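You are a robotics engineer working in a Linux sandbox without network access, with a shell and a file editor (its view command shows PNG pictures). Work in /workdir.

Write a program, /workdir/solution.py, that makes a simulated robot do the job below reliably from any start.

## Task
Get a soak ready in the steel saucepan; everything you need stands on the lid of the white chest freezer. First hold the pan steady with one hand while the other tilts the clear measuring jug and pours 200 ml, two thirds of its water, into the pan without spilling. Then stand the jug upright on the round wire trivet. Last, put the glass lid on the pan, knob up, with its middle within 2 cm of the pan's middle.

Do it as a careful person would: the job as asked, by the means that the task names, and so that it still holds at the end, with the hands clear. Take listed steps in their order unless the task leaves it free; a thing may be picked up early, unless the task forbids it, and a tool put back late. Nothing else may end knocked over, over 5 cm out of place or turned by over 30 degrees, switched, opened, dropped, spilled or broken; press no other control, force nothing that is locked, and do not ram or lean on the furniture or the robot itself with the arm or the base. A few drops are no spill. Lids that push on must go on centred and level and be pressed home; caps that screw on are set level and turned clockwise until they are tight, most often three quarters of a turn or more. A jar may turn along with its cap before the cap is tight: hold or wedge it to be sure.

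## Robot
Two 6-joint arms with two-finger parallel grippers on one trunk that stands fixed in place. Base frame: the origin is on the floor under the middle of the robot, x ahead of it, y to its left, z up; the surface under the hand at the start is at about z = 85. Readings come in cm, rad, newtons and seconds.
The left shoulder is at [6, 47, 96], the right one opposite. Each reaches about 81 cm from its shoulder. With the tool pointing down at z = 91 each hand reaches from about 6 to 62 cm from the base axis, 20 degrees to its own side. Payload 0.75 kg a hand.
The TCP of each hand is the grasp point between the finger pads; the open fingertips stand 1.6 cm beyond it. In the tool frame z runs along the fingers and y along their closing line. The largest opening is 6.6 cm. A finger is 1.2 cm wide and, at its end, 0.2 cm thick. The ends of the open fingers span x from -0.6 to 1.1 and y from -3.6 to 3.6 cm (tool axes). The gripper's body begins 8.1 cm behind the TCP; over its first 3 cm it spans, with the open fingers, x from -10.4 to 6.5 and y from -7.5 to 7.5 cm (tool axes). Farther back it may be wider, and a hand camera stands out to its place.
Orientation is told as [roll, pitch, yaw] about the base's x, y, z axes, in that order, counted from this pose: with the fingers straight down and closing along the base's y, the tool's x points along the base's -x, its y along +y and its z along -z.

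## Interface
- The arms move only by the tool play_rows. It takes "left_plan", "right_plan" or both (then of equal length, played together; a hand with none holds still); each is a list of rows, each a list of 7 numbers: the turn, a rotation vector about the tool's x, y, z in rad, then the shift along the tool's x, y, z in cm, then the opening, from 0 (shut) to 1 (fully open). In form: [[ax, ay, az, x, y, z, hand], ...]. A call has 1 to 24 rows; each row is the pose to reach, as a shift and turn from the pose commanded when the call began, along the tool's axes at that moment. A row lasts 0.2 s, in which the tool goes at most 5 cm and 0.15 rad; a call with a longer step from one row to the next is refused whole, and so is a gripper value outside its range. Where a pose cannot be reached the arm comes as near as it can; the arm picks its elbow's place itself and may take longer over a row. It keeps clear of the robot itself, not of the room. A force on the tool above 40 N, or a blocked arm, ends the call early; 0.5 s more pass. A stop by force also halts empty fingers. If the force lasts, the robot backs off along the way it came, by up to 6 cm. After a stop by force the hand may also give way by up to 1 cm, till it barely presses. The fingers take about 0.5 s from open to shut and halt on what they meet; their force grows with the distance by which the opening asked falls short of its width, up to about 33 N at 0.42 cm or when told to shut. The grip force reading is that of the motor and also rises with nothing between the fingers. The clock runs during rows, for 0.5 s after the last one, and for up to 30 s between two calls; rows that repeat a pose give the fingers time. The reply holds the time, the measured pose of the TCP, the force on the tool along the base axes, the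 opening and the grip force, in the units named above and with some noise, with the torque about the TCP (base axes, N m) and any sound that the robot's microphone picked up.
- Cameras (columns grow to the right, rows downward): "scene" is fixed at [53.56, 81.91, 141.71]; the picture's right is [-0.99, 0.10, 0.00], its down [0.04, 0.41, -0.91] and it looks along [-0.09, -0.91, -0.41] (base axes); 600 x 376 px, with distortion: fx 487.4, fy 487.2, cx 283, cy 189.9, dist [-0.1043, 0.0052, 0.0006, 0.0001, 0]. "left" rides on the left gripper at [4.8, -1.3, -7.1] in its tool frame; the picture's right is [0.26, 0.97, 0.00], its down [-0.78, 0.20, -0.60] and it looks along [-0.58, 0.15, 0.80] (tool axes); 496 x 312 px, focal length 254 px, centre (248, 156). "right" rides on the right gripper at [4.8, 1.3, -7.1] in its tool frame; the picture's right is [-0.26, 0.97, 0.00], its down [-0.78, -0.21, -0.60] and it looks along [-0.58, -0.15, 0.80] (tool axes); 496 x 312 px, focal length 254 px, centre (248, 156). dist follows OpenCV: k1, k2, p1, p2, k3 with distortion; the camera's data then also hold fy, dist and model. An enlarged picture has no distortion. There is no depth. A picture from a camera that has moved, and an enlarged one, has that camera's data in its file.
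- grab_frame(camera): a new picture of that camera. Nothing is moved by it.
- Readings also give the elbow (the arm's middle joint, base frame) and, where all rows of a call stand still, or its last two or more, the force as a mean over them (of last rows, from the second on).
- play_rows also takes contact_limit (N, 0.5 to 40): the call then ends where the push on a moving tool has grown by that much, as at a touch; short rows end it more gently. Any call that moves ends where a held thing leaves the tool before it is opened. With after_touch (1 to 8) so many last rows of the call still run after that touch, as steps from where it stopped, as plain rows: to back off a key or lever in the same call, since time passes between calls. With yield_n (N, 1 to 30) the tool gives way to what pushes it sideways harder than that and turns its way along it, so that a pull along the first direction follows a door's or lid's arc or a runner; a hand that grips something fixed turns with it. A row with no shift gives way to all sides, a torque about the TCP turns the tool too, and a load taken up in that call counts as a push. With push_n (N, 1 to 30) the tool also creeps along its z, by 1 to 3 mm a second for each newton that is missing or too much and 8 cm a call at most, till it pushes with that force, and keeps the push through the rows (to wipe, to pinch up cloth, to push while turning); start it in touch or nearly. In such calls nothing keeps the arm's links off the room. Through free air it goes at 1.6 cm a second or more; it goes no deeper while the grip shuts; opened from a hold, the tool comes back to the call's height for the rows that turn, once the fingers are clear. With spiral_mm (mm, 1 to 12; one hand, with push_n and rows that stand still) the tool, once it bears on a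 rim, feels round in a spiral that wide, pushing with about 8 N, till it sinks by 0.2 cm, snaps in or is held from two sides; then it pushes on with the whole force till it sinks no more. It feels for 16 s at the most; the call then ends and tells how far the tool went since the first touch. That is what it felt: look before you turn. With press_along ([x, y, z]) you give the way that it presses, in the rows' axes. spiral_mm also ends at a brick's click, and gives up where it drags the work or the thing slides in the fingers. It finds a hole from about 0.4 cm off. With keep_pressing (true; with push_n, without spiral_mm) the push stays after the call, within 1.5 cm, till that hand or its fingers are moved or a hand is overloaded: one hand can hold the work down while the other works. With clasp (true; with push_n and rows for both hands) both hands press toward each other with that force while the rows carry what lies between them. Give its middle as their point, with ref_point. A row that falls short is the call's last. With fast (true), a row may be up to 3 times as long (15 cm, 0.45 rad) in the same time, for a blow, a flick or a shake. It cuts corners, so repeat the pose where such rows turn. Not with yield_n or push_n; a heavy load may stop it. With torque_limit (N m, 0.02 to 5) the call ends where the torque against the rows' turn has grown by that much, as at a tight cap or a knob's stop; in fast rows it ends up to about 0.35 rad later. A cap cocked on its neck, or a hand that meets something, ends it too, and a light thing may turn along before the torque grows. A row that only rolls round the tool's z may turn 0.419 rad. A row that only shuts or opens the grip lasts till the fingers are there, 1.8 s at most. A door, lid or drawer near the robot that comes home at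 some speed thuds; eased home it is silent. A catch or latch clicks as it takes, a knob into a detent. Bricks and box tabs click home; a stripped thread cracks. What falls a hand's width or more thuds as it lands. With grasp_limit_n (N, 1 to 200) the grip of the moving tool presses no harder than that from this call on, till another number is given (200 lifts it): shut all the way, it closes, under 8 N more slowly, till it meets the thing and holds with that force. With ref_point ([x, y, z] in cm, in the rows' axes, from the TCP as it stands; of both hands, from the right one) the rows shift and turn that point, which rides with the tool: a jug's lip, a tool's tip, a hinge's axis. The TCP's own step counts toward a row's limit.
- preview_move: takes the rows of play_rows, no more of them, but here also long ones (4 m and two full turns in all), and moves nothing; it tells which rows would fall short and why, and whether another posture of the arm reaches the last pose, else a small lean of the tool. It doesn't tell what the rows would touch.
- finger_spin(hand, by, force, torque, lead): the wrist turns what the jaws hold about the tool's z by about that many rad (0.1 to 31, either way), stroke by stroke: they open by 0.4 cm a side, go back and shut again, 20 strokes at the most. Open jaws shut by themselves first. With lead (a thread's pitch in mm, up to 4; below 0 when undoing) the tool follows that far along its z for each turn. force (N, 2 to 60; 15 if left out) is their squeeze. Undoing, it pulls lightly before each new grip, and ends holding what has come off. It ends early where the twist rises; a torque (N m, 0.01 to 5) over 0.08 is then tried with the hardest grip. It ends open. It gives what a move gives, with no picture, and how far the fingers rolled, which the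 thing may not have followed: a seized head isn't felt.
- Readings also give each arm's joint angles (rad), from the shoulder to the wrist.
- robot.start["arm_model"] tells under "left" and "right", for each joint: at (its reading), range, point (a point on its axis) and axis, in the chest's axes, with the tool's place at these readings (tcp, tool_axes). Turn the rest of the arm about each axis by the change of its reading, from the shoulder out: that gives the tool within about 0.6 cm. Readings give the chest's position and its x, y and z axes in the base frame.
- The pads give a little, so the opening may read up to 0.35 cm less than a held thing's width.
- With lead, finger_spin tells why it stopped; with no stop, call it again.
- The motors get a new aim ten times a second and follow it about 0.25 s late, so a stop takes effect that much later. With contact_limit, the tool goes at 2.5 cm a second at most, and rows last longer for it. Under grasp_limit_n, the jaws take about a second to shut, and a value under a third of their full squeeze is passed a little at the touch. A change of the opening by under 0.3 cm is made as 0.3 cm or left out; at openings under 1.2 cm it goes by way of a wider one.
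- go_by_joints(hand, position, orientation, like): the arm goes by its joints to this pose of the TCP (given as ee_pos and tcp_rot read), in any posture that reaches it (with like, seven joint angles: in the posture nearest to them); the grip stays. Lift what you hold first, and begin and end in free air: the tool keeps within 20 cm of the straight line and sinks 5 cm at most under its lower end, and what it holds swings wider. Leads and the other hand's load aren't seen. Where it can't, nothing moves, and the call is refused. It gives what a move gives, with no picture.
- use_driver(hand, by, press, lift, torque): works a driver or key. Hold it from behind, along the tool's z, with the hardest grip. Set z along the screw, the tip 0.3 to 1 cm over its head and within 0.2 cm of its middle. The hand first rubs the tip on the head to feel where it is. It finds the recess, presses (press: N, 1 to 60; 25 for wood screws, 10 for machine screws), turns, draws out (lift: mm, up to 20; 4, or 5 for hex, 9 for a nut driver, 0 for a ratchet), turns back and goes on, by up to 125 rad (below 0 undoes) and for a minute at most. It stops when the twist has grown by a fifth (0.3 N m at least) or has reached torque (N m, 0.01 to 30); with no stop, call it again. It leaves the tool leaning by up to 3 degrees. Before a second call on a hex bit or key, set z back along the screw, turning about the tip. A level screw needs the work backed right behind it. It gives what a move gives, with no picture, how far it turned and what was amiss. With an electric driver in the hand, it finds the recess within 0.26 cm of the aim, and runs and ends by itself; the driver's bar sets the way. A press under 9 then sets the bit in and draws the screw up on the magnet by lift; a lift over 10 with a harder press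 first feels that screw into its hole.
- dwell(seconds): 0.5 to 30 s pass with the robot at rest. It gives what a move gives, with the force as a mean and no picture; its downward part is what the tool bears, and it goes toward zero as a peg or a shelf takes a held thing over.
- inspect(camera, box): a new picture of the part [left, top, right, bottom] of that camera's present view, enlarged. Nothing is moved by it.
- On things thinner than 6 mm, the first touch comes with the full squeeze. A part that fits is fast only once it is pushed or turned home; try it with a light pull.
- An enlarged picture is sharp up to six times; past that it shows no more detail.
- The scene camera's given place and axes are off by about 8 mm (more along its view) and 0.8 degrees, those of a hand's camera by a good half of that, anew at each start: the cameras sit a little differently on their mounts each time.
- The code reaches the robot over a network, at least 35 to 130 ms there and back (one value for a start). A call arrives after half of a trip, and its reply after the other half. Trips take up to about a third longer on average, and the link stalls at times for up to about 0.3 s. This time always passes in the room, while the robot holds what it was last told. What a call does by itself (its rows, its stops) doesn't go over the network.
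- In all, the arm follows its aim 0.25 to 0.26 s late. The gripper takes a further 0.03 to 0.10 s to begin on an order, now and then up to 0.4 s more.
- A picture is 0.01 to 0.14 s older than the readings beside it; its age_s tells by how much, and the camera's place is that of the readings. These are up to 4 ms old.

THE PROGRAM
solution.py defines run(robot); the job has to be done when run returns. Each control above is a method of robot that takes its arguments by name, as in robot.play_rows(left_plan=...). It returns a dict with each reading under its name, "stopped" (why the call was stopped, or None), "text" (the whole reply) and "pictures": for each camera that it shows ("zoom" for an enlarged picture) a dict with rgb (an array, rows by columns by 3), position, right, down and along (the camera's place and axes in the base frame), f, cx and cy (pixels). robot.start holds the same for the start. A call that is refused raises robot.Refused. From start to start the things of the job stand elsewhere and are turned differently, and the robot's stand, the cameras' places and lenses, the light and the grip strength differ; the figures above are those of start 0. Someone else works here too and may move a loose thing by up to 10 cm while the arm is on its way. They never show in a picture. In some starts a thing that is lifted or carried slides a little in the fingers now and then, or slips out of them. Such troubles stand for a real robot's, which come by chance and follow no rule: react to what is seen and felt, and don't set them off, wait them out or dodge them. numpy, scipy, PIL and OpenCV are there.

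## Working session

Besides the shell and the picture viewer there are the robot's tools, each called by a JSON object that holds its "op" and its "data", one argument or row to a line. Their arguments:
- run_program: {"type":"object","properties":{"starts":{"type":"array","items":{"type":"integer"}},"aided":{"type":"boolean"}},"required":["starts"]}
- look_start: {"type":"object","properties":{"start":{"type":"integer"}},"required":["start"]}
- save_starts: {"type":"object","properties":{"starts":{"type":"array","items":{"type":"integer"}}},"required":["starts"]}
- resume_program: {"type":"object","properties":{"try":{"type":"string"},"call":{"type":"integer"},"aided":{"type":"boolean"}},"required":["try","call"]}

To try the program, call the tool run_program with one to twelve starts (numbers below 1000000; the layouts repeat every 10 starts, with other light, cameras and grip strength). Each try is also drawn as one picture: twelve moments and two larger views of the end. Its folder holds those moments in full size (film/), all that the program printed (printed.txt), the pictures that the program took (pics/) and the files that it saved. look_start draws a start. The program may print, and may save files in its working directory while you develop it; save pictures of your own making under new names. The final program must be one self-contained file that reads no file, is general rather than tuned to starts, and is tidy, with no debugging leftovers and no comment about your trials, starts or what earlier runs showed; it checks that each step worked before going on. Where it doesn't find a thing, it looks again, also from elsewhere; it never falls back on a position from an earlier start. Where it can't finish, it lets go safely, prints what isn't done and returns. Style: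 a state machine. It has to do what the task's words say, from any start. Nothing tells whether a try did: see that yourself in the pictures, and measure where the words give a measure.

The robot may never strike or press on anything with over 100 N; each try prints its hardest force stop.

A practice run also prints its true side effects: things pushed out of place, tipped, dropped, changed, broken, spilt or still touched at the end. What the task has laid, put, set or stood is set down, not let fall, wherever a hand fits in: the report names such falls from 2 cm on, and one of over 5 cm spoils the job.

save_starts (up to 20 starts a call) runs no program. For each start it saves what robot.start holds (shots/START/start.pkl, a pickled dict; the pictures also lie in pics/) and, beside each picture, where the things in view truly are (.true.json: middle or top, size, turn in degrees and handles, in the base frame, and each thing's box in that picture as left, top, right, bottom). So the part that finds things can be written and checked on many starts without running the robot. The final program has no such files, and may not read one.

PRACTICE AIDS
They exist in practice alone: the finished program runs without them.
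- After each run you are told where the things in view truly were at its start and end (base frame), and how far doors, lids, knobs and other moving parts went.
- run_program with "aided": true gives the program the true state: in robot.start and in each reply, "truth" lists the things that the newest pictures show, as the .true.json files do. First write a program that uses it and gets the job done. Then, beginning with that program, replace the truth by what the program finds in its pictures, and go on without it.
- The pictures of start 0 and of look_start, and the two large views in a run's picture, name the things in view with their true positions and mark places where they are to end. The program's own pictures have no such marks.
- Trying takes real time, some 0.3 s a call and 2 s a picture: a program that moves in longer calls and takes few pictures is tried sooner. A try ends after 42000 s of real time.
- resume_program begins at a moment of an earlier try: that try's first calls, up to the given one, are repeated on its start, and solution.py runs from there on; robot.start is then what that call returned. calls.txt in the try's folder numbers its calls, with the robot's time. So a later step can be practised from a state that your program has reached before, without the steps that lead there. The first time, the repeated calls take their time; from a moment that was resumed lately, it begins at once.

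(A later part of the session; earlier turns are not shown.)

```bash
cd /workdir && cat src/10_head.py src/20_shapes.py src/25_kinematics.py
```

```text
"""Pour 200 ml from the measuring jug into the saucepan, stand the jug on the trivet, put the lid on.

Lengths are in cm, volumes in ml and angles in rad unless they are named degrees. Things are
found by fitting their outlines to pictures: the scene camera tells roughly where they are and
how the held jug leans, and a hand's own camera guides it the rest of the way.
"""

import itertools
import math
from collections import Counter, namedtuple
from enum import Enum, auto
from functools import partial

import cv2
import numpy as np
from scipy.spatial.transform import Rotation

DEG = math.pi / 180
UP = np.array([0.0, 0.0, 1.0])
TABLE = 85.0


# ---------------------------------------------------------------- geometry

Pose = namedtuple("Pose", "p R")


def turn(vector):
    return Rotation.from_rotvec(vector).as_matrix()


def turn_of(R):
    return Rotation.from_matrix(R).as_rotvec()


def rot_y(angle):
    return turn([0, angle, 0])


def rot_z(angle):
    return turn([0, 0, angle])


def toward(heading):
    return np.array([math.cos(heading), math.sin(heading), 0.0])


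def heading_of(vector):
    return math.atan2(vector[1], vector[0])


def wrap(angle):
    return (angle + math.pi) % (2 * math.pi) - math.pi


def unit(v):
    return v / (np.linalg.norm(v, axis=-1, keepdims=True) + 1e-12)


def apart(a, b):
    """Horizontal distance."""
    return math.hypot(a[0] - b[0], a[1] - b[1])


def compose(a, b):
    return Pose(a.p + a.R @ b.p, a.R @ b.R)


def relative(a, b):
    """Pose b in the frame of pose a."""
    return Pose(a.R.T @ (b.p - a.p), a.R.T @ b.R)


def inverse(pose):
    return Pose(-pose.R.T @ pose.p, pose.R.T)


def shifted(pose, by):
    return Pose(pose.p + by, pose.R)


def backed(tool, by):
    return shifted(tool, -by * tool.R[:, 2])


def standing(place, heading=0.0, z=TABLE):
    return Pose(np.array([place[0], place[1], z]), rot_z(heading))


def levelling(R):
    """The smallest turn that sets the z axis of R upright."""
    axis = np.cross(R[:, 2], UP)
    return turn(unit(axis) * math.atan2(np.linalg.norm(axis), R[2, 2]))


def tilt_of(R):
    return math.acos(np.clip(R[2, 2], -1, 1))


# ---------------------------------------------------------------- the things' outlines
# Each thing has its origin under the middle of its round body. The jug's x axis runs to
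# its spout and the pan's to its handle. An outline is a list of strokes as seen from `eye`.

EDGE, DARK, WATER = range(3)            # any edge; dark inside; water inside
Stroke = namedtuple("Stroke", "points kind weight")

JUG_HEIGHT, JUG_FLOOR, JUG_BAR = 14.45, 0.35, 9.55
LIP = np.array([7.1, 0.0, JUG_HEIGHT])
FULL_LEVEL = 4.2
PAN_RIM, PAN_HEIGHT = 8.86, 9.25
LID_RIM, KNOB_HEIGHT, LID_SEAT = 9.0, 5.12, 8.6
TRIVET_RIM, TRIVET_HEIGHT = 11.5, 1.5


def circle(radius, z, angles):
    return np.stack([radius * np.cos(angles), radius * np.sin(angles), z + 0 * angles], -1)


def around(count):
    return np.linspace(0, 2 * math.pi, count + 1)


def drum(radius, low, high):
    return np.concatenate([circle(radius, z, around(16)) for z in (low, high)])


def near_side(eye, radius, count):
    """Angles of the part of an upright round wall that faces the eye."""
    half = math.acos(min(1.0, radius / max(math.hypot(eye[0], eye[1]), 1e-6)))
    return heading_of(eye) + np.linspace(-half, half, count + 1)


def flanks(eye, low, high, count, kind=EDGE):
    """The two side lines of a cone between (radius, z) low and high."""
    slope = (high[0] - low[0]) / (high[1] - low[1])
    cosine = (low[0] + slope * (eye[2] - low[1])) / max(math.hypot(eye[0], eye[1]), 1e-6)
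    if abs(cosine) > 0.95:
        return []
    radius, z = np.linspace(low, high, count + 1).T
    return [Stroke(circle(radius, z, heading_of(eye) + side * math.acos(cosine) + 0 * z)[::side], kind, 1.0)
            for side in (1, -1)]


def bar_sides(eye, middle, wide, thick):
    """The two side lines of a bar of oval section that lies in the plane y = 0."""
    along = unit(np.gradient(middle, axis=0))
    across, face = np.array([0.0, 1.0, 0.0]), np.cross(along, [0.0, 1.0, 0.0])
    out = unit(np.cross(along, middle - eye))
    a, b = wide * out[:, 1], thick * np.sum(out * face, -1)
    offset = ((wide * a)[:, None] * across + (thick * b)[:, None] * face) / np.hypot(a, b)[:, None]
    return [Stroke(middle + side * offset, EDGE, 1.0) for side in (1, -1)]


def jug_radius(z):
    return 4.98 + 0.0705 * z


def water_radius(level):
    return jug_radius(level) - 0.18


def volume_at(level):
    low, high = water_radius(JUG_FLOOR), water_radius(level)
    return math.pi * (level - JUG_FLOOR) * (low * low + low * high + high * high) / 3


def level_of(volume):
    levels = np.linspace(JUG_FLOOR, JUG_HEIGHT, 30)
    return float(np.interp(volume, volume_at(levels), levels))


def jug_body(eye):
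    front = near_side(eye, 5.0, 20) if eye[2] > 0 else around(40)
    return (flanks(eye, (jug_radius(0.5), 0.5), (jug_radius(12.8), 12.8), 20)
            + [Stroke(circle(4.87, 0.05, front), EDGE, 0.4), Stroke(circle(4.9, JUG_FLOOR, front), EDGE, 0.7)])


def jug_water(eye, level):
    if level is None or eye[2] < level + 2:
        return []
    surface = circle(water_radius(level), level, around(36))
    return [Stroke(surface, WATER, 1.0), Stroke(surface, EDGE, 0.5)]


def round_jug(eye, level=FULL_LEVEL):
    """What is the same from all sides of the standing jug."""
    return jug_body(eye) + jug_water(eye, level) + [Stroke(circle(5.94, JUG_HEIGHT, around(40)), EDGE, 0.7)]


def jug_handle(eye):
    arc = np.linspace(0, math.pi / 2, 6)
    x = np.r_[np.linspace(6.0, 7.8, 4)[:-1], 7.8 + 1.8 * np.sin(arc), np.linspace(9.6, 9.35, 13)[1:]]
    z = np.r_[[13.23] * 3, 11.43 + 1.8 * np.cos(arc), np.linspace(11.43, 3.6, 13)[1:]]
    return bar_sides(eye, np.stack([-x, 0 * x, z], -1), 1.16, 0.54)


def jug(eye, level=FULL_LEVEL):
    angles = around(64) - math.pi
    spout = 1.1 * np.sin(np.clip(1 - np.abs(angles) / 0.52, 0, 1) * math.pi / 2) ** 2
    marks = [Stroke(circle(jug_radius(z), z, np.linspace(1.17, 1.48 - 0.14 * (i % 2), 4 - i % 2)), EDGE, 0.7)
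             for i, z in enumerate([6.63, 8.07, 9.44, 10.8, 12.06])]
    rim = Stroke(circle(5.94 + spout, JUG_HEIGHT, angles), EDGE, 1.0)
    return jug_body(eye) + [rim] + jug_handle(eye) + marks + jug_water(eye, level)


def round_pan(eye):
    front = heading_of(eye)
    return [Stroke(circle(PAN_RIM, PAN_HEIGHT, front + np.linspace(1.1, 5.18, 37)), EDGE, 1.0),
            Stroke(circle(8.73, 9.15, front + np.linspace(-1.1, 1.1, 21)), EDGE, 1.0),
            Stroke(circle(8.39, 8.6, front + np.linspace(1.7, 4.58, 22)), DARK, 0.7),
            Stroke(circle(8.31, 0.0, near_side(eye, 8.31, 20)), EDGE, 0.7)] + flanks(eye, (8.49, 1.2), (8.49, 8.0), 8)


def pan(eye):
    knots = [10.0, 11.5, 13.5, 16.0, 19.0, 22.0, 24.5]
    x = np.linspace(knots[0], knots[-1], 21)
    z = np.interp(x, knots, [7.45, 7.98, 8.25, 8.1, 8.17, 8.56, 9.0])
    wide = np.interp(x, knots, [0.95, 0.82, 0.87, 1.0, 1.13, 1.26, 1.24])
    return round_pan(eye) + bar_sides(eye, np.stack([x, 0 * x, z], -1), wide, 0.6 * wide)


def lid(eye):
    sight = unit(eye - KNOB_HEIGHT * UP)
    side = unit(np.cross(UP, sight))
    angles = around(36)[:, None]
    squash = math.sqrt(max(abs(sight[2]), 0.05))
    out = unit(np.cos(angles) * squash * side + np.sin(angles) * np.cross(sight, side))
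    knob = KNOB_HEIGHT * UP + 1.4 * unit(out * [1, 1, 0]) + 0.65 * out
    stem = flanks(eye, (1.17, 3.05), (0.94, 3.75), 3, DARK) if sight[2] < 0.5 else []
    return stem + [Stroke(knob, DARK, 1.0), Stroke(circle(LID_RIM, 0.98, around(48)), EDGE, 1.0),
                   Stroke(circle(8.2, 1.27, around(40)), EDGE, 0.6)]


def round_trivet(eye):
    return [Stroke(circle(TRIVET_RIM, 1.27, around(80)), EDGE, 1.0)]


def trivet(eye):
    ends = [(math.sqrt(TRIVET_RIM ** 2 - y ** 2) - 0.7, y) for y in np.arange(-9.0, 9.1, 3.0)]
    return round_trivet(eye) + [Stroke(np.linspace([-x, y, 1.37], [x, y, 1.37], 9), EDGE, 1.0) for x, y in ends]


def finger_edges(gap, back):
    """The inner and the outer edge of the finger on the +y side, `back` cm from its tip."""
    back = np.asarray(back, float)[:, None]
    return ([0.0, gap / 2, 1.56] + back * [-0.335, 0.086, -1],
            [0.94, gap / 2 + 0.29, 1.56] + back * [0.214, 0.403, -1])


def fingers(gap):
    """The fingers as their own camera sees them, in the tool's frame."""
    inner, outer = finger_edges(gap, np.linspace(0, 4.2, 15))
    tip = np.linspace(outer[0] - [0, 0.29, 0], inner[0], 7)
    return [Stroke((edge * [1, side, 1])[::side], DARK, 1.0) for edge in (outer[::-1], tip, inner) for side in (1, -1)]


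def finger_bodies(gap):
    """Convex bodies that cover the fingers, in the tool's frame."""
    blade = np.concatenate(finger_edges(gap, [0, 6.5]))
    root = np.array([[x, gap / 2 + y, z] for x in (-2.0, 2.0) for y in (0.6, 3.4) for z in (-3.3, -5.5)])
    return [body * [1, side, 1] for body in (blade, root) for side in (1, -1)]


# ---------------------------------------------------------------- the arms' geometry

SHOULDER = {"left": np.array([6.0, 47.0, 96.0]), "right": np.array([6.0, -47.0, 96.0])}
JOINT_SIGN = {"left": np.array([-1, 1, 1, -1, 1, -1]), "right": np.ones(6)}
JOINT_RANGE = np.array([[-3.05, 3.05], [-1.81, 1.22], [0.04, 3.1], [-3.05, 3.05], [-1.83, 2.19], [-3.05, 3.05]])
ELBOW, FOREARM, HAND = np.array([5.95, 0.0, 30.0]), 30.0, 19.97
EASY_REACH, FULL_REACH = 56.5, 59.8
FINGERS_DOWN = np.diag([-1.0, 1.0, -1.0])
LENS = {"left": np.array([4.8, -1.3, -7.1]), "right": np.array([4.8, 1.3, -7.1])}
SIGHT = np.array([-math.sin(24 * DEG), 0.0, math.cos(24 * DEG)])


def pointing(heading, dip):
    """Tool axes with the fingers along a heading, dipping below the level, the camera underneath."""
    return rot_z(heading) @ rot_y(math.pi / 2 + dip)


def bearing(side, place):
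    return heading_of(place - SHOULDER[side])


def wrist_of(tool):
    return tool.p - HAND * tool.R[:, 2]


def stretch(side, tool):
    return np.linalg.norm(wrist_of(tool) - SHOULDER[side])


def postures(side, tool):
    """The sets of joint angles that reach a pose."""
    wrist, upper = wrist_of(tool) - SHOULDER[side], np.linalg.norm(ELBOW)
    cosine = (wrist @ wrist - upper ** 2 - FOREARM ** 2) / (2 * upper * FOREARM)
    if abs(cosine) > 1:
        return []
    waist, bend, crank = heading_of(wrist), math.acos(cosine), math.atan2(ELBOW[0], ELBOW[2])
    shoulder = (math.atan2(math.hypot(wrist[0], wrist[1]), wrist[2]) - crank
                - math.atan2(FOREARM * math.sin(bend), upper + FOREARM * cosine))
    M = (rot_z(waist) @ rot_y(shoulder + bend + crank)).T @ tool.R
    found = [JOINT_SIGN[side] * [waist, shoulder, bend + crank, math.atan2(s * M[1, 2], s * M[0, 2]),
                                 s * math.acos(np.clip(M[2, 2], -1, 1)), math.atan2(s * M[2, 1], -s * M[2, 0])]
             for s in (1, -1)]
    return [q for q in found if leeway(q) > 0]


def leeway(joints):
    """How far the joints stay from their stops, in rad."""
    return min(np.min(joints - JOINT_RANGE[:, 0]), np.min(JOINT_RANGE[:, 1] - joints))


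def follow(side, path, joints):
    """The joint angles along a path of poses, or None where the arm cannot follow it smoothly."""
    found = []
    for tool in path:
        options = postures(side, tool)
        if not options:
            return None
        joints = min(options, key=lambda q: np.abs(q - joints).sum())
        if found and np.abs(joints - found[-1]).max() > 1.2:
            return None
        found.append(joints)
    return np.array(found)


def ease(side, path, joints):
    """How well the arm can follow a path: below 0 it cannot, at 1 it has all the room it needs."""
    found = follow(side, path, joints)
    if found is None:
        return -1.0
    reach = (FULL_REACH - max(stretch(side, tool) for tool in path)) / 5
    return min(1.0, reach, min(map(leeway, found)) / 0.4, np.abs(found[:, 4]).min() / 0.6)


def drawn_in(side, tool):
    """The pose, moved towards the shoulder as far as is needed to reach it easily."""
    wrist = wrist_of(tool) - SHOULDER[side]
    excess = math.hypot(wrist[0], wrist[1]) - math.sqrt(max(EASY_REACH ** 2 - wrist[2] ** 2, 0.0))
    return shifted(tool, -max(excess, 0.0) * toward(heading_of(wrist)))


def viewpoint(side, place, distance, steepest):
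    """A pose from which the hand's camera sees a place clear of the fingers, or None."""
    for dip in np.arange(steepest, 34 * DEG, -5 * DEG):
        R = pointing(bearing(side, place), dip)
        tool = Pose(place - R @ (distance * SIGHT + LENS[side]), R)
        if stretch(side, tool) < EASY_REACH and postures(side, tool):
            return tool
    return None
```

```bash
cd /workdir && cat src/30_vision.py src/35_pouring.py
```

```text
# ---------------------------------------------------------------- fitting outlines to pictures

Fit = namedtuple("Fit", "p R score seen")


def merit(fit):
    """A fit's score, with the hidden part of the outline counted as a poor match."""
    return fit.score * max(fit.seen, 0.25) + 0.22 * (1 - fit.seen)


class View:
    """A picture with its camera, and the edge fields that outlines are matched against."""

    def __init__(self, picture):
        self.rgb = np.asarray(picture["rgb"], np.float32)
        self.size = self.rgb.shape[1::-1]
        self.eye = np.array(picture["position"], float)
        self.axes = np.array([picture["right"], picture["down"], picture["along"]], float)
        self.focal = np.array([picture["f"], picture.get("fy") or picture["f"]], float)
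        self.centre = np.array([picture["cx"], picture["cy"]], float) - 0.5
        self.dist = picture.get("dist")
        self.clear = np.zeros(self.rgb.shape[:2], np.float32)
        self.clear[2:-2, 2:-2] = 1
        self.fields = {}

    def project(self, points):
        local = (points - self.eye) @ self.axes.T
        depth = np.maximum(local[..., 2:], 0.5)
        flat = local[..., :2] / depth
        if self.dist is not None:
            r2 = np.minimum(np.sum(flat ** 2, -1, keepdims=True), 1.0)
            flat = flat * (1 + self.dist[0] * r2 + self.dist[1] * r2 ** 2)
        return flat * self.focal + self.centre

    def scale(self, point):
        """Pixels per cm at a point."""
        return self.focal[0] / max((point - self.eye) @ self.axes[2], 3.0)

    def hide(self, points, margin):
        """Leave out the part of the picture that a convex body covers."""
        hull = cv2.convexHull(np.clip(self.project(points), -4000, 4000).astype(np.int32))
        cv2.fillConvexPoly(self.clear, hull, 0)
        cv2.polylines(self.clear, [hull], True, 0, 2 * margin + 1)
        self.fields = {}

    def hide_arms(self):
        """Leave out what is as black as the arms."""
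        bright = cv2.GaussianBlur(self.rgb.max(-1), (0, 0), 1.0)
        black = (bright < 0.36 * np.percentile(bright, 90)).astype(np.uint8)
        self.clear[cv2.dilate(cv2.morphologyEx(black, cv2.MORPH_CLOSE, np.ones((9, 9))), np.ones((7, 7))) > 0] = 0
        self.fields = {}

    def field(self, kind, blur):
        """Edge direction and strength as a 2-vector; for EDGE the angle is doubled."""
        if (kind, blur) not in self.fields:
            if blur:
                found = cv2.GaussianBlur(self.field(kind, 0), (0, 0), blur) * math.hypot(blur, 1.0)
            else:
                found = self._edges(kind) * self.clear[..., None]
            self.fields[kind, blur] = found
        return self.fields[kind, blur]

    def _edges(self, kind):
        light = np.log(self.rgb + 25)
        if kind == WATER:
            image = cv2.GaussianBlur(light[..., 0] - light[..., 1:].mean(-1), (0, 0), 1.5)
        else:
            image = cv2.GaussianBlur(light.mean(-1), (0, 0), 0.7)
        gx, gy = cv2.Scharr(image, -1, 1, 0) / 32, cv2.Scharr(image, -1, 0, 1) / 32
        power = gx ** 2 + gy ** 2
        floor = {WATER: 0.004, DARK: 0.06}.get(kind, 0.004) ** 2 + 3 * np.median(power)
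        norm = floor + cv2.GaussianBlur(power, (0, 0), 2.5)
        if kind in (WATER, DARK):
            return np.dstack([gx, gy]) * (np.sqrt(power) / norm)[..., None] * 0.3
        return np.dstack([gx ** 2 - gy ** 2, 2 * gx * gy]) / norm[..., None] * 0.3

    @staticmethod
    def pick(image, pixels):
        shape = pixels.shape[:-1]
        flat = pixels.reshape(-1, shape[-1], 2).astype(np.float32)
        parts = [cv2.remap(image, flat[i:i + 30000], None, cv2.INTER_LINEAR) for i in range(0, len(flat), 30000)]
        return np.concatenate(parts).reshape(shape + image.shape[2:])


class Outline:
    """Short pieces of a thing's strokes, matched against a view for many poses at once."""

    def __init__(self, view, strokes, every=1):
        strokes = sorted(strokes, key=lambda s: s.kind)
        self.view = view
        self.ends = np.concatenate([np.stack([s.points[:-1], s.points[1:]]) for s in strokes], 1)[:, ::every]
        self.kind = np.concatenate([[s.kind] * (len(s.points) - 1) for s in strokes])[::every]
        self.weight = np.concatenate([[s.weight] * (len(s.points) - 1) for s in strokes])[::every]
        self.points = np.concatenate([self._bowed(s.points) for s in strokes])[::every]

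    @staticmethod
    def _bowed(points):
        """The middles of a stroke's pieces, on the smooth curve through its points."""
        bend = np.zeros_like(points)
        bend[1:-1] = points[:-2] + points[2:] - 2 * points[1:-1]
        return (points[:-1] + points[1:]) / 2 - (bend[:-1] + bend[1:]) / 16

    def place(self, p, R):
        """World points, pixels and outward image normals."""
        world = self.points @ R.transpose(0, 2, 1) + p[:, None]
        pixels = self.view.project(world)
        ahead = self.view.project(world + (self.ends[1] - self.ends[0]) @ R.transpose(0, 2, 1) * 0.05)
        return world, pixels, unit(ahead - pixels)[..., ::-1] * [-1, 1]

    def response(self, pixels, normals, blur):
        found = np.empty(pixels.shape[:-1], np.float32)
        for kind in np.unique(self.kind):
            part = self.kind == kind
            x, y = normals[..., part, 0], normals[..., part, 1]
            if kind == EDGE:
                x, y = x * x - y * y, 2 * x * y
            value = self.view.pick(self.view.field(kind, blur), pixels[..., part, :])
            found[..., part] = value[..., 0] * x + value[..., 1] * y
        return found

    def scores(self, p, R, blur):
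        found = []
        for i in range(0, len(p), 2000):
            _, pixels, normals = self.place(p[i:i + 2000], R[i:i + 2000])
            found.append(np.minimum(self.response(pixels, normals, blur), 0.6) @ self.weight)
        return np.concatenate(found) / (0.6 * self.weight.sum())

    def seen(self, p, R):
        return self.view.pick(self.view.clear, self.place(p, R)[1]) @ self.weight / self.weight.sum()

    def refine(self, p, R, guess, spread, reaches):
        """Draw each pose onto the nearest edges, held loosely to its guess."""
        view, steps = self.view, np.linspace(-2, 2, 9)
        middle = self.points.mean(0)
        for reach in reaches:
            world, pixels, normals = self.place(p, R)
            offsets = steps * reach
            found = self.response(pixels[:, None] + offsets[:, None, None] * normals[:, None], normals[:, None],
                                  1.0 if reach < 3 else 2.0)
            pull = np.maximum(found, 0) ** 3 * np.exp(-steps ** 2 / 3)[:, None]
            total = pull.sum(1)
            miss = np.sum(pull * offsets[:, None], 1) / (total + 1e-9)
            trust = self.weight * total / (total + 0.05) / (6 * reach ** 2)
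            local = (world - view.eye) @ view.axes.T
            depth = np.maximum(local[..., 2:], 0.5)
            slope = np.concatenate([normals, -np.sum(normals * local[..., :2], -1, keepdims=True) / depth], -1)
            slope = slope @ view.axes * view.focal[0] / depth
            pivot = p + R @ middle
            rows = np.concatenate([slope, np.cross(world - pivot[:, None], slope)], -1)
            weighted = (rows * trust[..., None]).transpose(0, 2, 1)
            astray = np.concatenate([pivot - guess.p - guess.R @ middle, turn_of(R @ np.swapaxes(guess.R, -1, -2))], -1)
            step = np.linalg.solve(weighted @ rows + np.diag(spread ** -2.0),
                                   1.5 * weighted @ miss[..., None] - (astray / spread ** 2)[..., None])[..., 0]
            R = turn(step[:, 3:]) @ R
            p = pivot + step[:, :3] - R @ middle
        return p, R


def spread_of(flat, height, tilt, heading):
    return np.array([flat, flat, height, tilt * DEG, tilt * DEG, heading * DEG]) + 1e-4


def eye_of(view, pose):
    return pose.R.T @ (view.eye - pose.p)


def polish(view, shape, pose, guess, spread, reaches=(2, 1.5, 1.2, 1, 1, 1)):
    outline = Outline(view, shape(eye_of(view, pose)))
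    p, R = outline.refine(pose.p[None], pose.R[None], guess, spread, reaches)
    seen = float(outline.seen(p, R)[0])
    return Fit(p[0], R[0], float(outline.scores(p, R, 1.0)[0]) / max(seen, 0.25), seen)


def distinct(outline, p, R, scores, count, gap):
    """Indices of the best poses that differ in the picture by more than `gap` pixels."""
    order = np.argsort(-scores)[:40 * count]
    pixels = outline.place(p[order], R[order])[1][:, ::4]
    chosen, free = [], np.ones(len(order), bool)
    while free.any() and len(chosen) < count:
        best = int(np.argmax(free))
        chosen.append(order[best])
        free &= np.linalg.norm(pixels - pixels[best], axis=-1).mean(1) > gap
    return np.array(chosen)


def fit_near(view, shape, guess, spread, tries=9000):
    """The pose of a thing that lies within about twice `spread` of the guess."""
    strokes = shape(eye_of(view, guess))
    coarse, fine = Outline(view, strokes, 2), Outline(view, strokes)
    middle = fine.points.mean(0)
    offsets = np.random.default_rng(0).normal(size=(tries, 6)) * spread
    offsets[0] = 0
    R = turn(offsets[:, 3:]) @ guess.R
    p = guess.p + guess.R @ middle + offsets[:, :3] - R @ middle
    blur = 5.0 if view.scale(guess.p + guess.R @ middle) * spread[0] > 14 else 3.0
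    best = distinct(coarse, p, R, coarse.scores(p, R, blur), 40, blur)
    p, R = fine.refine(p[best], R[best], guess, spread, (blur, blur, blur, 3, 3, 2.5, 2, 2, 1.5, 1.5))
    astray = np.concatenate([p + R @ middle - guess.p - guess.R @ middle, turn_of(R @ guess.R.T)], -1) / spread
    best = np.argmax(fine.scores(p, R, 1.0) - 0.003 * np.sum(astray ** 2, -1))
    return polish(view, shape, Pose(p[best], R[best]), guess, spread)


def find_round(view, shape, low, high, heights, spread, count=12):
    """Fits of a round thing that stands anywhere between two corners, the best first."""
    middle = standing((np.asarray(low) + high) / 2)
    blur = 3.0
    step = max(0.35, 1.2 * blur / view.scale(middle.p))
    x, y, z = np.meshgrid(np.arange(low[0], high[0], step), np.arange(low[1], high[1], step), heights)
    p = np.stack([x.ravel(), y.ravel(), z.ravel()], -1)
    facing = np.arctan2(view.eye[1] - p[:, 1], view.eye[0] - p[:, 0]) - heading_of(view.eye - middle.p)
    R = turn(facing[:, None] * UP)
    coarse = Outline(view, shape(eye_of(view, middle)), 2)
    fits = []
    for i in distinct(coarse, p, R, coarse.scores(p, R, blur), count, 2 * blur):
        start = Pose(p[i], R[i])
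        guess = standing(p[i], facing[i], np.mean(heights))
        fits.append(polish(view, shape, start, guess, spread, (4, 4, 3, 3, 2, 2, 1.5, 1.2, 1, 1)))
    return sorted(fits, key=lambda fit: -fit.score * max(fit.seen, 0.25) ** 0.5)


def fit_turned(view, shape, body, guess, spread):
    """Fits of a thing whose round body has been found, for each likely way it is turned, the best first."""
    lean = levelling(body.R).T
    headings = np.arange(0, 360, 4) * DEG
    scores = []
    for heading in headings:
        pose = Pose(body.p, lean @ rot_z(heading))
        scores.append(Outline(view, shape(eye_of(view, pose))).scores(pose.p[None], pose.R[None], 2.0)[0])
    scores = np.array(scores)
    peaks = np.flatnonzero((scores >= np.roll(scores, 1)) & (scores >= np.roll(scores, -1)))
    loose = np.r_[spread[:5], 10 * DEG]
    return sorted((polish(view, shape, Pose(body.p, lean @ rot_z(heading)), Pose(guess.p, rot_z(heading)), loose,
                          (3, 2.5, 2, 2, 1.5, 1.2, 1, 1))
                   for heading in headings[peaks[np.argsort(-scores[peaks])[:5]]]), key=merit, reverse=True)


def water_level(view, pose):
    """The height of the water on the axis of a jug that is about upright, and how clearly it shows."""
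    levels = np.arange(0.6, 6.0, 0.02)
    scores = []
    for level in levels:
        outline = Outline(view, jug_water(UP * 100, level))
        p, R = (pose.p + level * (pose.R[:, 2] - UP))[None], np.eye(3)[None]
        scores.append(outline.scores(p, R, 1.5)[0] / max(outline.seen(p, R)[0], 0.5))
    best = int(np.argmax(scores))
    return levels[best], scores[best]


# ---------------------------------------------------------------- pouring

ASKED, STATED_FILL, SHORT_MEASURE = 200.0, 300.0, 20.0
CREST, OUTFLOW = 12.7, 105.0            # where the spout begins, and ml/s for a head of 1 cm over it
POUR_PATH = np.array([                  # degrees of tilt; the lip's distance from the pan's middle; its height
    [0, 14.0, 20.0], [25, 10.0, 18.0], [50, 3.5, 14.8], [58, 3.5, 13.2], [70, 3.5, 12.0], [85, 3.5, 11.4]])


def pouring(pan_place, heading, degrees):
    """The jug's pose on its way to and from the pour."""
    short, height = (np.interp(degrees, POUR_PATH[:, 0], POUR_PATH[:, i]) for i in (1, 2))
    R = rot_z(heading) @ rot_y(degrees * DEG)
    return Pose(pan_place.p + height * UP - short * toward(heading) - R @ LIP, R)


def retained(degrees, heads):
    """What the tilted jug holds when the water stands by these heights over the spout's crest."""
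    z = np.arange(JUG_FLOOR + 0.05, JUG_HEIGHT, 0.1)
    radius, sine, cosine = water_radius(z), math.sin(degrees * DEG), math.cos(degrees * DEG)
    surface = CREST * cosine - water_radius(CREST) * sine + np.asarray(heads, float)[..., None]
    shore = np.clip((z * cosine - surface) / (sine * radius), -1, 1)
    return 0.1 * np.sum(radius ** 2 * (np.arccos(shore) - shore * np.sqrt(1 - shore ** 2)), -1)


def ready_tilt(volume):
    """A tilt in degrees that is well short of pouring."""
    return next((degrees for degrees in range(50, 10, -2) if retained(degrees + 8, 0) > volume), 10)


def pour_tilts(ready, top):
    """The tilt for each row: down to the top tilt, a pause, and briskly back to cut the stream."""
    rows = math.ceil((top - ready) / 6.5)
    return np.r_[np.linspace(ready, top, rows + 1)[1:], [top] * 6, np.linspace(top, ready, rows + 1)[1:]]


def left_after(volume, ready, top):
    heads = np.linspace(0, 4, 21)
    for degrees in np.repeat(pour_tilts(ready, top), 2):
        head = np.interp(volume, retained(degrees, heads), heads)
        volume -= 0.1 * OUTFLOW * head ** 2 / (1 + 0.1 * head)
    return volume


def top_tilt(volume, wanted, ready):
    """The tilt in degrees that leaves the wanted volume in the jug."""
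    tops = np.arange(86.0, ready + 5, -2)
    return float(np.interp(wanted, [left_after(volume, ready, top) for top in tops], tops))
```

```bash
cd /workdir && cat src/40_arm.py src/50_looking.py; cat dev/hooks.py dev/lg.py
```

```text
# ---------------------------------------------------------------- the arms

FULL_OPENING = 6.6
CLEAR = TABLE + 25                      # hands travel above this height
PARK = {side: Pose(np.array([22.0, y, 116.0]), FINGERS_DOWN) for side, y in (("left", 22.0), ("right", -22.0))}


class Setback(Exception):
    """A step did not go as planned."""


class Arm:
    """An arm and its camera. `pose` is where it reads to be, `aim` where it was last sent."""

    def __init__(self, robot, side):
        self.robot, self.side = robot, side
        self.read(robot.start)
        self.aim, self.opening, self.load = self.pose, 1.0, None
        view = View(robot.grab_frame(camera=side)["pictures"][side])
        fit = fit_near(view, lambda eye: fingers(self.gap), self.pose, spread_of(0.4, 0.4, 0.2, 0.2), 1500)
        self.lens_error = relative(self.pose, fit).p if fit.score > 0.45 else np.zeros(3)

    def read(self, reply):
        position, angles, self.force, joints = (np.array(reply[f"{self.side}_{name}"], float)
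                                                for name in ("ee_pos", "tcp_rot", "ft_force", "joint angles"))
        self.pose = Pose(position, Rotation.from_euler("xyz", angles).as_matrix() @ FINGERS_DOWN)
        self.gap = float(reply[f"{self.side}_finger_gap"])
        self.joints = np.delete(joints, 2)
        self.reply = reply

    def view(self):
        view = View(self.robot.grab_frame(camera=self.side)["pictures"][self.side])
        view.eye -= self.pose.R @ self.lens_error
        for body in finger_bodies(self.gap):
            view.hide(self.pose.p + body @ self.pose.R.T, 4)
        return view

    def levelled(self, fit):
        """Where a standing thing is, given that its seeming lean is the error of the hand's own."""
        level = levelling(fit.R)
        return Pose(self.pose.p + level @ (fit.p - self.pose.p), level @ fit.R)

    def call(self, control, aim, **arguments):
        try:
            self.read(control(**arguments))
        except self.robot.Refused as refusal:
            raise Setback(f"the {self.side} arm refused a move: {refusal}") from refusal
        self.aim = self.pose if self.reply["stopped"] else aim
        if self.reply["stopped"]:
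            raise Setback(f"the {self.side} arm was stopped: {self.reply['stopped']}")

    def play(self, aims, **options):
        for i in range(0, len(aims), 24):
            steps = [relative(self.aim, aim) for aim in aims[i:i + 24]]
            rows = [[*turn_of(step.R).tolist(), *step.p.tolist(), self.opening] for step in steps]
            self.call(self.robot.play_rows, aims[i:i + 24][-1], **{f"{self.side}_plan": rows}, **options)

    def glide(self, aims, speed=2.5):
        """Send the hand through some aims on straight lines, by `speed` cm a row."""
        rows, last = [], self.aim
        for aim in aims:
            swing = turn_of(last.R.T @ aim.R)
            count = math.ceil(max(np.linalg.norm(aim.p - last.p) / speed,
                                  np.linalg.norm(swing) / min(0.14, 0.06 * speed), 1))
            rows += [Pose(last.p + t * (aim.p - last.p), last.R @ turn(t * swing))
                     for t in np.arange(1, count + 1) / count]
            last = aim
        self.play(rows)

    def aim_for(self, pose):
        """The aim that makes up for the soft joints' present sag."""
        return Pose(self.aim.p + pose.p - self.pose.p, pose.R @ self.pose.R.T @ self.aim.R)

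    def sweep(self, poses, speed=2.5):
        self.glide([self.aim_for(pose) for pose in poses], speed)

    def reach(self, pose, speed=2.0, passes=3, within=0.2):
        """Go to a pose and correct until the readings agree with it."""
        for _ in range(passes):
            self.sweep([pose], speed)
            miss = relative(pose, self.pose)
            if np.linalg.norm(miss.p) < within and np.linalg.norm(turn_of(miss.R)) < within * 6 * DEG:
                return
        if np.linalg.norm(miss.p) > 3.0:
            raise Setback(f"the {self.side} hand stays {np.linalg.norm(miss.p):.0f} cm from where it should be")

    def above(self, pose, height=CLEAR):
        return drawn_in(self.side, shifted(pose, max(height - pose.p[2], 0.0) * UP))

    def travel(self, pose):
        """Take the empty hand to a pose by way of the free air above the things."""
        if self.pose.p[2] < CLEAR - 3:
            self.glide([self.above(self.aim)], 3.5)
        over = self.above(pose)
        options = postures(self.side, over)
        if not options:
            raise Setback(f"the {self.side} arm cannot reach that far")
        joints = min(options, key=lambda q: np.abs(q - self.joints).sum())
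        self.call(self.robot.go_by_joints, over, hand=self.side, position=over.p.tolist(),
                  orientation=Rotation.from_matrix(over.R @ FINGERS_DOWN).as_euler("xyz").tolist(),
                  like=np.insert(joints, 2, 0.0).tolist())
        if np.linalg.norm(pose.p - over.p) > 0.3:
            self.glide([pose], 3.0)

    def open(self, opening):
        self.load = None
        if abs(opening * FULL_OPENING - self.gap) > 0.3 or opening != self.opening:
            self.opening = opening
            self.play([self.aim] * 4, grasp_limit_n=200)

    def grip(self, thing, gaps, shift=np.zeros(3), force=200):
        """Shut the fingers, and make sure by their gap that they hold the thing."""
        self.opening = 0.0
        self.play([shifted(self.aim, min(1.0, i / 3) * shift) for i in range(1, 8)], grasp_limit_n=force)
        self.load, self.gaps = thing, gaps
        self.check_grip(self.reply)

    def check_grip(self, reply):
        """Raise if the readings show that the fingers no longer hold their load."""
        self.read(reply)
        if self.load and not self.gaps[0] < self.gap < self.gaps[1]:
            thing, self.load = self.load, None
            raise Setback(f"the {self.side} hand does not hold the {thing.name}")

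    def set_down(self, drop):
        """Lower the load by about `drop` cm until it rests on something."""
        self.glide([shifted(self.aim, -max(drop - 1.0, 0.0) * UP)], 0.8)
        sag, force = self.aim.p[2] - self.pose.p[2], self.force[2]
        for _ in range(7):
            self.glide([shifted(self.aim, -0.6 * UP)], 0.3)
            lag = sag - self.aim.p[2] + self.pose.p[2]
            if lag > 0.7 and self.force[2] > force + 2.5 or lag > 1.5:
                self.glide([shifted(self.aim, 0.7 * lag * UP)])
                return
        raise Setback(f"nothing bears the {self.load.name}")

    def withdraw(self, opening):
        """Open the fingers and back away from whatever is between them."""
        self.open(opening)
        if self.pose.p[2] < CLEAR - 3:
            away = backed(self.aim, 5.0 if self.aim.R[2, 2] < -0.9 else 7.0)
            self.glide([away], 1.2)
            self.glide([self.above(away)], 3.5)


# ---------------------------------------------------------------- finding the things

TABLE_CORNERS = (28.0, -36.0), (80.0, 42.0)
SEARCH_SPOTS = [np.array([x, y, TABLE]) for x in (42.0, 64.0) for y in (-20.0, 2.0, 24.0)]
SCENE_SPREAD = spread_of(2.0, 1.2, 0.7, 0.1)


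class Thing:
    """A thing's outlines, how it is best looked at, and where it is known to stand."""

    def __init__(self, name, body, shape, middle, size, distance, dip, sure):
        self.name, self.body, self.shape = name, body, shape
        self.middle, self.size = np.array(middle, float), size
        self.distance, self.dip, self.sure = distance, dip * DEG, sure
        self.place = None

    def middle_at(self, pose):
        return pose.p + pose.R @ self.middle

    def whole_fit(self, view, body, guess, spread):
        """The fit of all of the thing, given that of its round body."""
        return body if self.shape is self.body else fit_turned(view, self.shape, body, guess, spread)[0]


class Scene:
    """The fixed camera. `error` is by how much it places things differently from the hands."""

    def __init__(self, robot):
        self.robot = robot
        self.whole = View(robot.grab_frame(camera="scene")["pictures"]["scene"])
        self.error, self.errors, self.sighted = np.zeros(3), {}, {}

    def zoom(self, thing, place, half):
        """An enlarged picture of `half` cm above and below a place, less what hides the thing there."""
        size = np.array(self.whole.size)
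        reach = np.minimum(half * self.whole.scale(place) * np.array([1.6, 1.0]), size / 2)
        centre = np.clip(self.whole.project(place), reach, size - reach)
        box = np.round(np.r_[centre - reach, centre + reach]).astype(int).tolist()
        view = View(self.robot.inspect(camera="scene", box=box)["pictures"]["zoom"])
        if thing.name == "jug":
            view.hide_arms()
        for name, radius, height in (("pan", PAN_RIM, PAN_HEIGHT), ("lid", LID_RIM, 1.5)):
            other = self.sighted.get(name)
            if other and name != thing.name and (thing.name == "trivet" or (other.p - place) @ view.axes[2] < -5):
                view.hide(other.p + drum(radius, 0, height), 3)
        return view

    def confirm(self, thing, pose, height):
        """The thing's fit if it stands within a few cm of a pose, else None."""
        guess = standing(pose.p, heading_of(pose.R[:, 0]), height)
        view = self.zoom(thing, guess.p + thing.middle[2] * UP, thing.size)
        fit = thing.whole_fit(view, fit_near(view, thing.body, guess, SCENE_SPREAD, 4000), guess, SCENE_SPREAD)
        return fit if fit.score > thing.sure and fit.seen > 0.35 else None

    def find(self, thing):
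        """Look where the thing was, then all over the table; tell whether its place is now known."""
        fit = thing.place and self.confirm(thing, shifted(thing.place, self.error), thing.place.p[2])
        height = thing.place.p[2] if fit else TABLE
        if not fit:
            view = self.zoom(thing, np.array([52.0, 0.0, TABLE + 3]), 24)
            candidates = find_round(view, thing.body, *TABLE_CORNERS, [TABLE], spread_of(3, 1, 0.7, 0.1))
            fit = next(filter(None, (self.confirm(thing, pose, TABLE) for pose in candidates[:3])), None)
        self.sighted[thing.name] = fit
        if fit:
            thing.place = standing(fit.p - self.error, heading_of(fit.R[:, 0]), height)
        return fit is not None

    def shows_moved(self, thing):
        """Whether the thing plainly stands somewhere else than when this camera last saw it."""
        before, place = self.sighted.get(thing.name), thing.place
        if not before:
            return False
        if self.find(thing) and apart(self.sighted[thing.name].p, before.p) > 3.0:
            return True
        self.sighted[thing.name], thing.place = before, place
        return False

    def compare(self, thing):
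        """Learn this camera's error from a thing whose place a hand has just found."""
        fit = self.sighted.get(thing.name)
        if fit and apart(fit.p, thing.place.p) < 4.5:
            self.errors[thing.name] = fit.p - thing.place.p
            self.error = np.mean(list(self.errors.values()), 0)


def search(view, thing, spot):
    """The best fit of a thing in a hand's view of a spot, or None."""
    spread = spread_of(3, 1.5, 3, 0.1)
    body = find_round(view, thing.body, spot[:2] - 14, spot[:2] + 14, [spot[2] - 1, spot[2] + 1.5], spread)[0]
    found = thing.whole_fit(view, body, standing(body.p, 0, spot[2]), spread)
    if thing.place and apart(thing.place.p, spot) < 1:
        expected = fit_near(view, thing.shape, thing.place, spread_of(2.0, 1.3, 3, 4))
        if expected.score > 0.28 and merit(expected) > merit(found) - 0.04:
            return expected
    return found if found.score > 0.38 and found.seen > 0.4 else None


def track(view, thing, expected, least):
    """The thing's fit close to where it is expected, or None if it does not show clearly there."""
    near = fit_near(view, thing.shape, expected, spread_of(1.2, 1.0, 2.2, 2.5), 6000)
    far = fit_near(view, thing.shape, expected, spread_of(5.0, 0.7, 1.2, 2.0))
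    if far.score > least and merit(far) > merit(near) + 0.04 and apart(far.p, near.p) > 2.5:
        raise Setback(f"the {thing.name} is no longer where it was")
    return near if near.score > least and near.seen > 0.1 else None




# ================================================================ development hooks
import pickle, time, traceback, builtins
np.set_printoptions(precision=2, suppress=True, linewidth=200)
LOG, TRUTH, NOTES = [], {}, []
DEV = dict(pour=True, stop=None)
#DEVFLAGS


class Spy:
    def __init__(s, robot):
        s.robot, s.start, s.Refused, s.last, s.n = robot, robot.start, robot.Refused, robot.start, 0
        TRUTH.update({o['name']: o for o in robot.start.get('truth', [])})

    def __getattr__(s, name):
        def call(**kw):
            r = getattr(s.robot, name)(**kw)
            s.n += 1
            TRUTH.update({o['name']: o for o in r.get('truth', [])})
            if 'clock' in r: s.last = r
            LOG.append(dict(kind='call', n=s.n, state=JOB[0].state.name if JOB else '', name=name, kw=kw, reply=r,
                            last={k: v for k, v in s.last.items() if k.startswith(('left', 'right', 'clock'))},
                            truth=dict(TRUTH)))
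            return r
        return call


JOB = []
DEPTH = [0]
def spy_on(name):
    inner = globals()[name]
    def outer(view, *a, **k):
        DEPTH[0] += 1
        t = time.process_time()
        try: r = inner(view, *a, **k)
        finally: DEPTH[0] -= 1
        if DEPTH[0] == 0:
            sh = a[0]; sh = getattr(getattr(sh, 'func', sh), '__name__', '')
            pl = lambda x: [pl(y) for y in x] if isinstance(x, list) else (dict(x._asdict()) if hasattr(x, '_asdict') else x)
            LOG.append(dict(kind='fit', fn=name, shape=sh, result=pl(r), eye=view.eye.copy(), cpu=time.process_time() - t,
                            args=[pl(x) for x in a if not callable(x)], state=JOB[0].state.name if JOB else '',
                            clear=np.packbits(view.clear > 0)))
        return r
    globals()[name] = outer
for _n in ('fit_near', 'find_round', 'fit_turned', 'water_level', 'polish'): spy_on(_n)


def state_hook(name):
    inner = getattr(Job, name)
    def outer(self):
        if DEV['stop'] == name: return State.END
        t = self.robot.last.get('clock')
        NOTES.append(f"{name}@{self.robot.n}/{t}")
        try: return inner(self)
        finally:
            LOG.append(dict(kind='state', name=name, truth=dict(TRUTH), error=self.scene.error.copy(), volume=self.volume, fill=self.fill,
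                            places={x.name: x.place and tuple(x.place[:2]) for x in (self.jug, self.pan, self.lid, self.trivet)}))
    setattr(Job, name, outer)
for _s in State:
    if _s is not State.END: state_hook(_s.name.lower())

_sight = Job.sight_jug
def sight_hook(self):
    before = tuple(self.carry.jug_at(self.right.pose))
    r = _sight(self)
    LOG.append(dict(kind='sight', state=self.state.name, before=before, after=tuple(self.carry.jug_at(self.right.pose)), ok=r is not None, truth=dict(TRUTH),
                    pan=tuple(self.pan.place), error=self.scene.error.copy()))
    return r
Job.sight_jug = sight_hook

if not DEV['pour']:
    top_tilt = lambda volume, wanted, ready: ready + 1.0
    SHORT_MEASURE = 1000
    _set = Job.set_volume
    Job.set_volume = lambda self, v: _set(self, self.fill)


def run(robot):
    spy = Spy(robot)
    try:
        JOB.append(Job(spy))
        JOB[0].run()
    except Exception:
        print(traceback.format_exc()[-900:])
    finally:
        print(' '.join(NOTES), spy.last.get('clock'))
        pickle.dump(LOG, open('log.pkl', 'wb'))
import sys;sys.path.insert(0,'/workdir/dev')
from vt import *
import base
def load(run): return pickle.load(open(f'/workdir/runs/{run}/log.pkl','rb'))
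def runs(pat): return [f.split('/')[-2] for f in sorted(glob.glob(f'/workdir/runs/{pat}/log.pkl'))]
def tool_of(r,h): return Pose(np.array(r[h+'_ee_pos']),base.rpy(r[h+'_tcp_rot']))
def tj(T):
    o=T['measuring jug'];c=np.array(o['centre']);h=np.array(o['handles'][0])-c;t=o['tilt']*DEG
    psi=np.arctan2(-h[1],-h[0]);e=np.arctan2(h[2],np.hypot(h[0],h[1]))-np.arctan2(.75,8.05)
    if t>35*DEG: psi=(o['yaw']+180)*DEG;e=t
    R=rot_z(psi)@rot_y(e);return Pose(c-R@[-1.35,0,7.25],R)
def tru(T,n): return tj(T) if n=='jug' else truth(T,n)
def pics(L):
    "yields (call entry, view with the mask used, fits made on it)"
    cur=None
    for e in L:
        if e['kind']=='call' and e['reply'].get('pictures'):
            if cur: yield cur
            cur=(e,[])
        elif e['kind']=='fit' and cur: cur[1].append(e)
    if cur: yield cur
def view_of(e,f=None):
    v=View(list(e['reply']['pictures'].values())[0])
    if f: v.eye=f['eye'].copy();v.clear=np.unpackbits(f['clear'])[:v.clear.size].reshape(v.clear.shape).astype(np.float32)
    return v
def res(f):
    r=f['result'];r=r[0] if isinstance(r,list) else r
    return Fit(**r) if isinstance(r,dict) else r
def trace(run,a=0,b=999,fits=True):
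    for e in load(run):
        if e['kind']=='call':
            n=e['n'];T=e['truth']
            if not a<=n<=b: continue
            r=e['reply'];kw=e['kw']
            if 'clock' in r:
                h=kw.get('hand') or('left' if 'left_plan' in kw else 'right');rows=kw.get(h+'_plan')
                print(n,e['state'],e['name'][:4],h[0],len(rows) if rows else '',r['clock'],np.array(r[h+'_ee_pos']),'gap',r[h+'_finger_gap'],'F',np.array(r[h+'_ft_force']),'q',np.delete(r[h+'_joint angles'],2),r['stopped'] or '')
            else: print(n,e['state'],e['name'],kw.get('camera'),{k.split()[-1][:3]:(o.get('centre'),o.get('yaw'),o.get('tilt')) for o in r.get('truth',[]) for k in [o['name']] if k in('measuring jug','saucepan lid')} if not fits else '')
        elif e['kind']=='fit' and a<=n<=b and fits:
            f=res(e);nm=e['shape'].replace('round_','')
            if e['fn']=='water_level': print('     water',round(volume_at(f[0])),round(f[1],2));continue
            if nm not in RS: continue
            t=tru(T,nm);print('    ',e['fn'],e['shape'],f'{f.score:.2f} {f.seen:.2f}',err(f,t)[:3],np.round(err(f,t)[3:],1),f"cpu {e['cpu']:.1f}")
if __name__=='__main__': trace(sys.argv[1],*map(int,sys.argv[2:]))
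```

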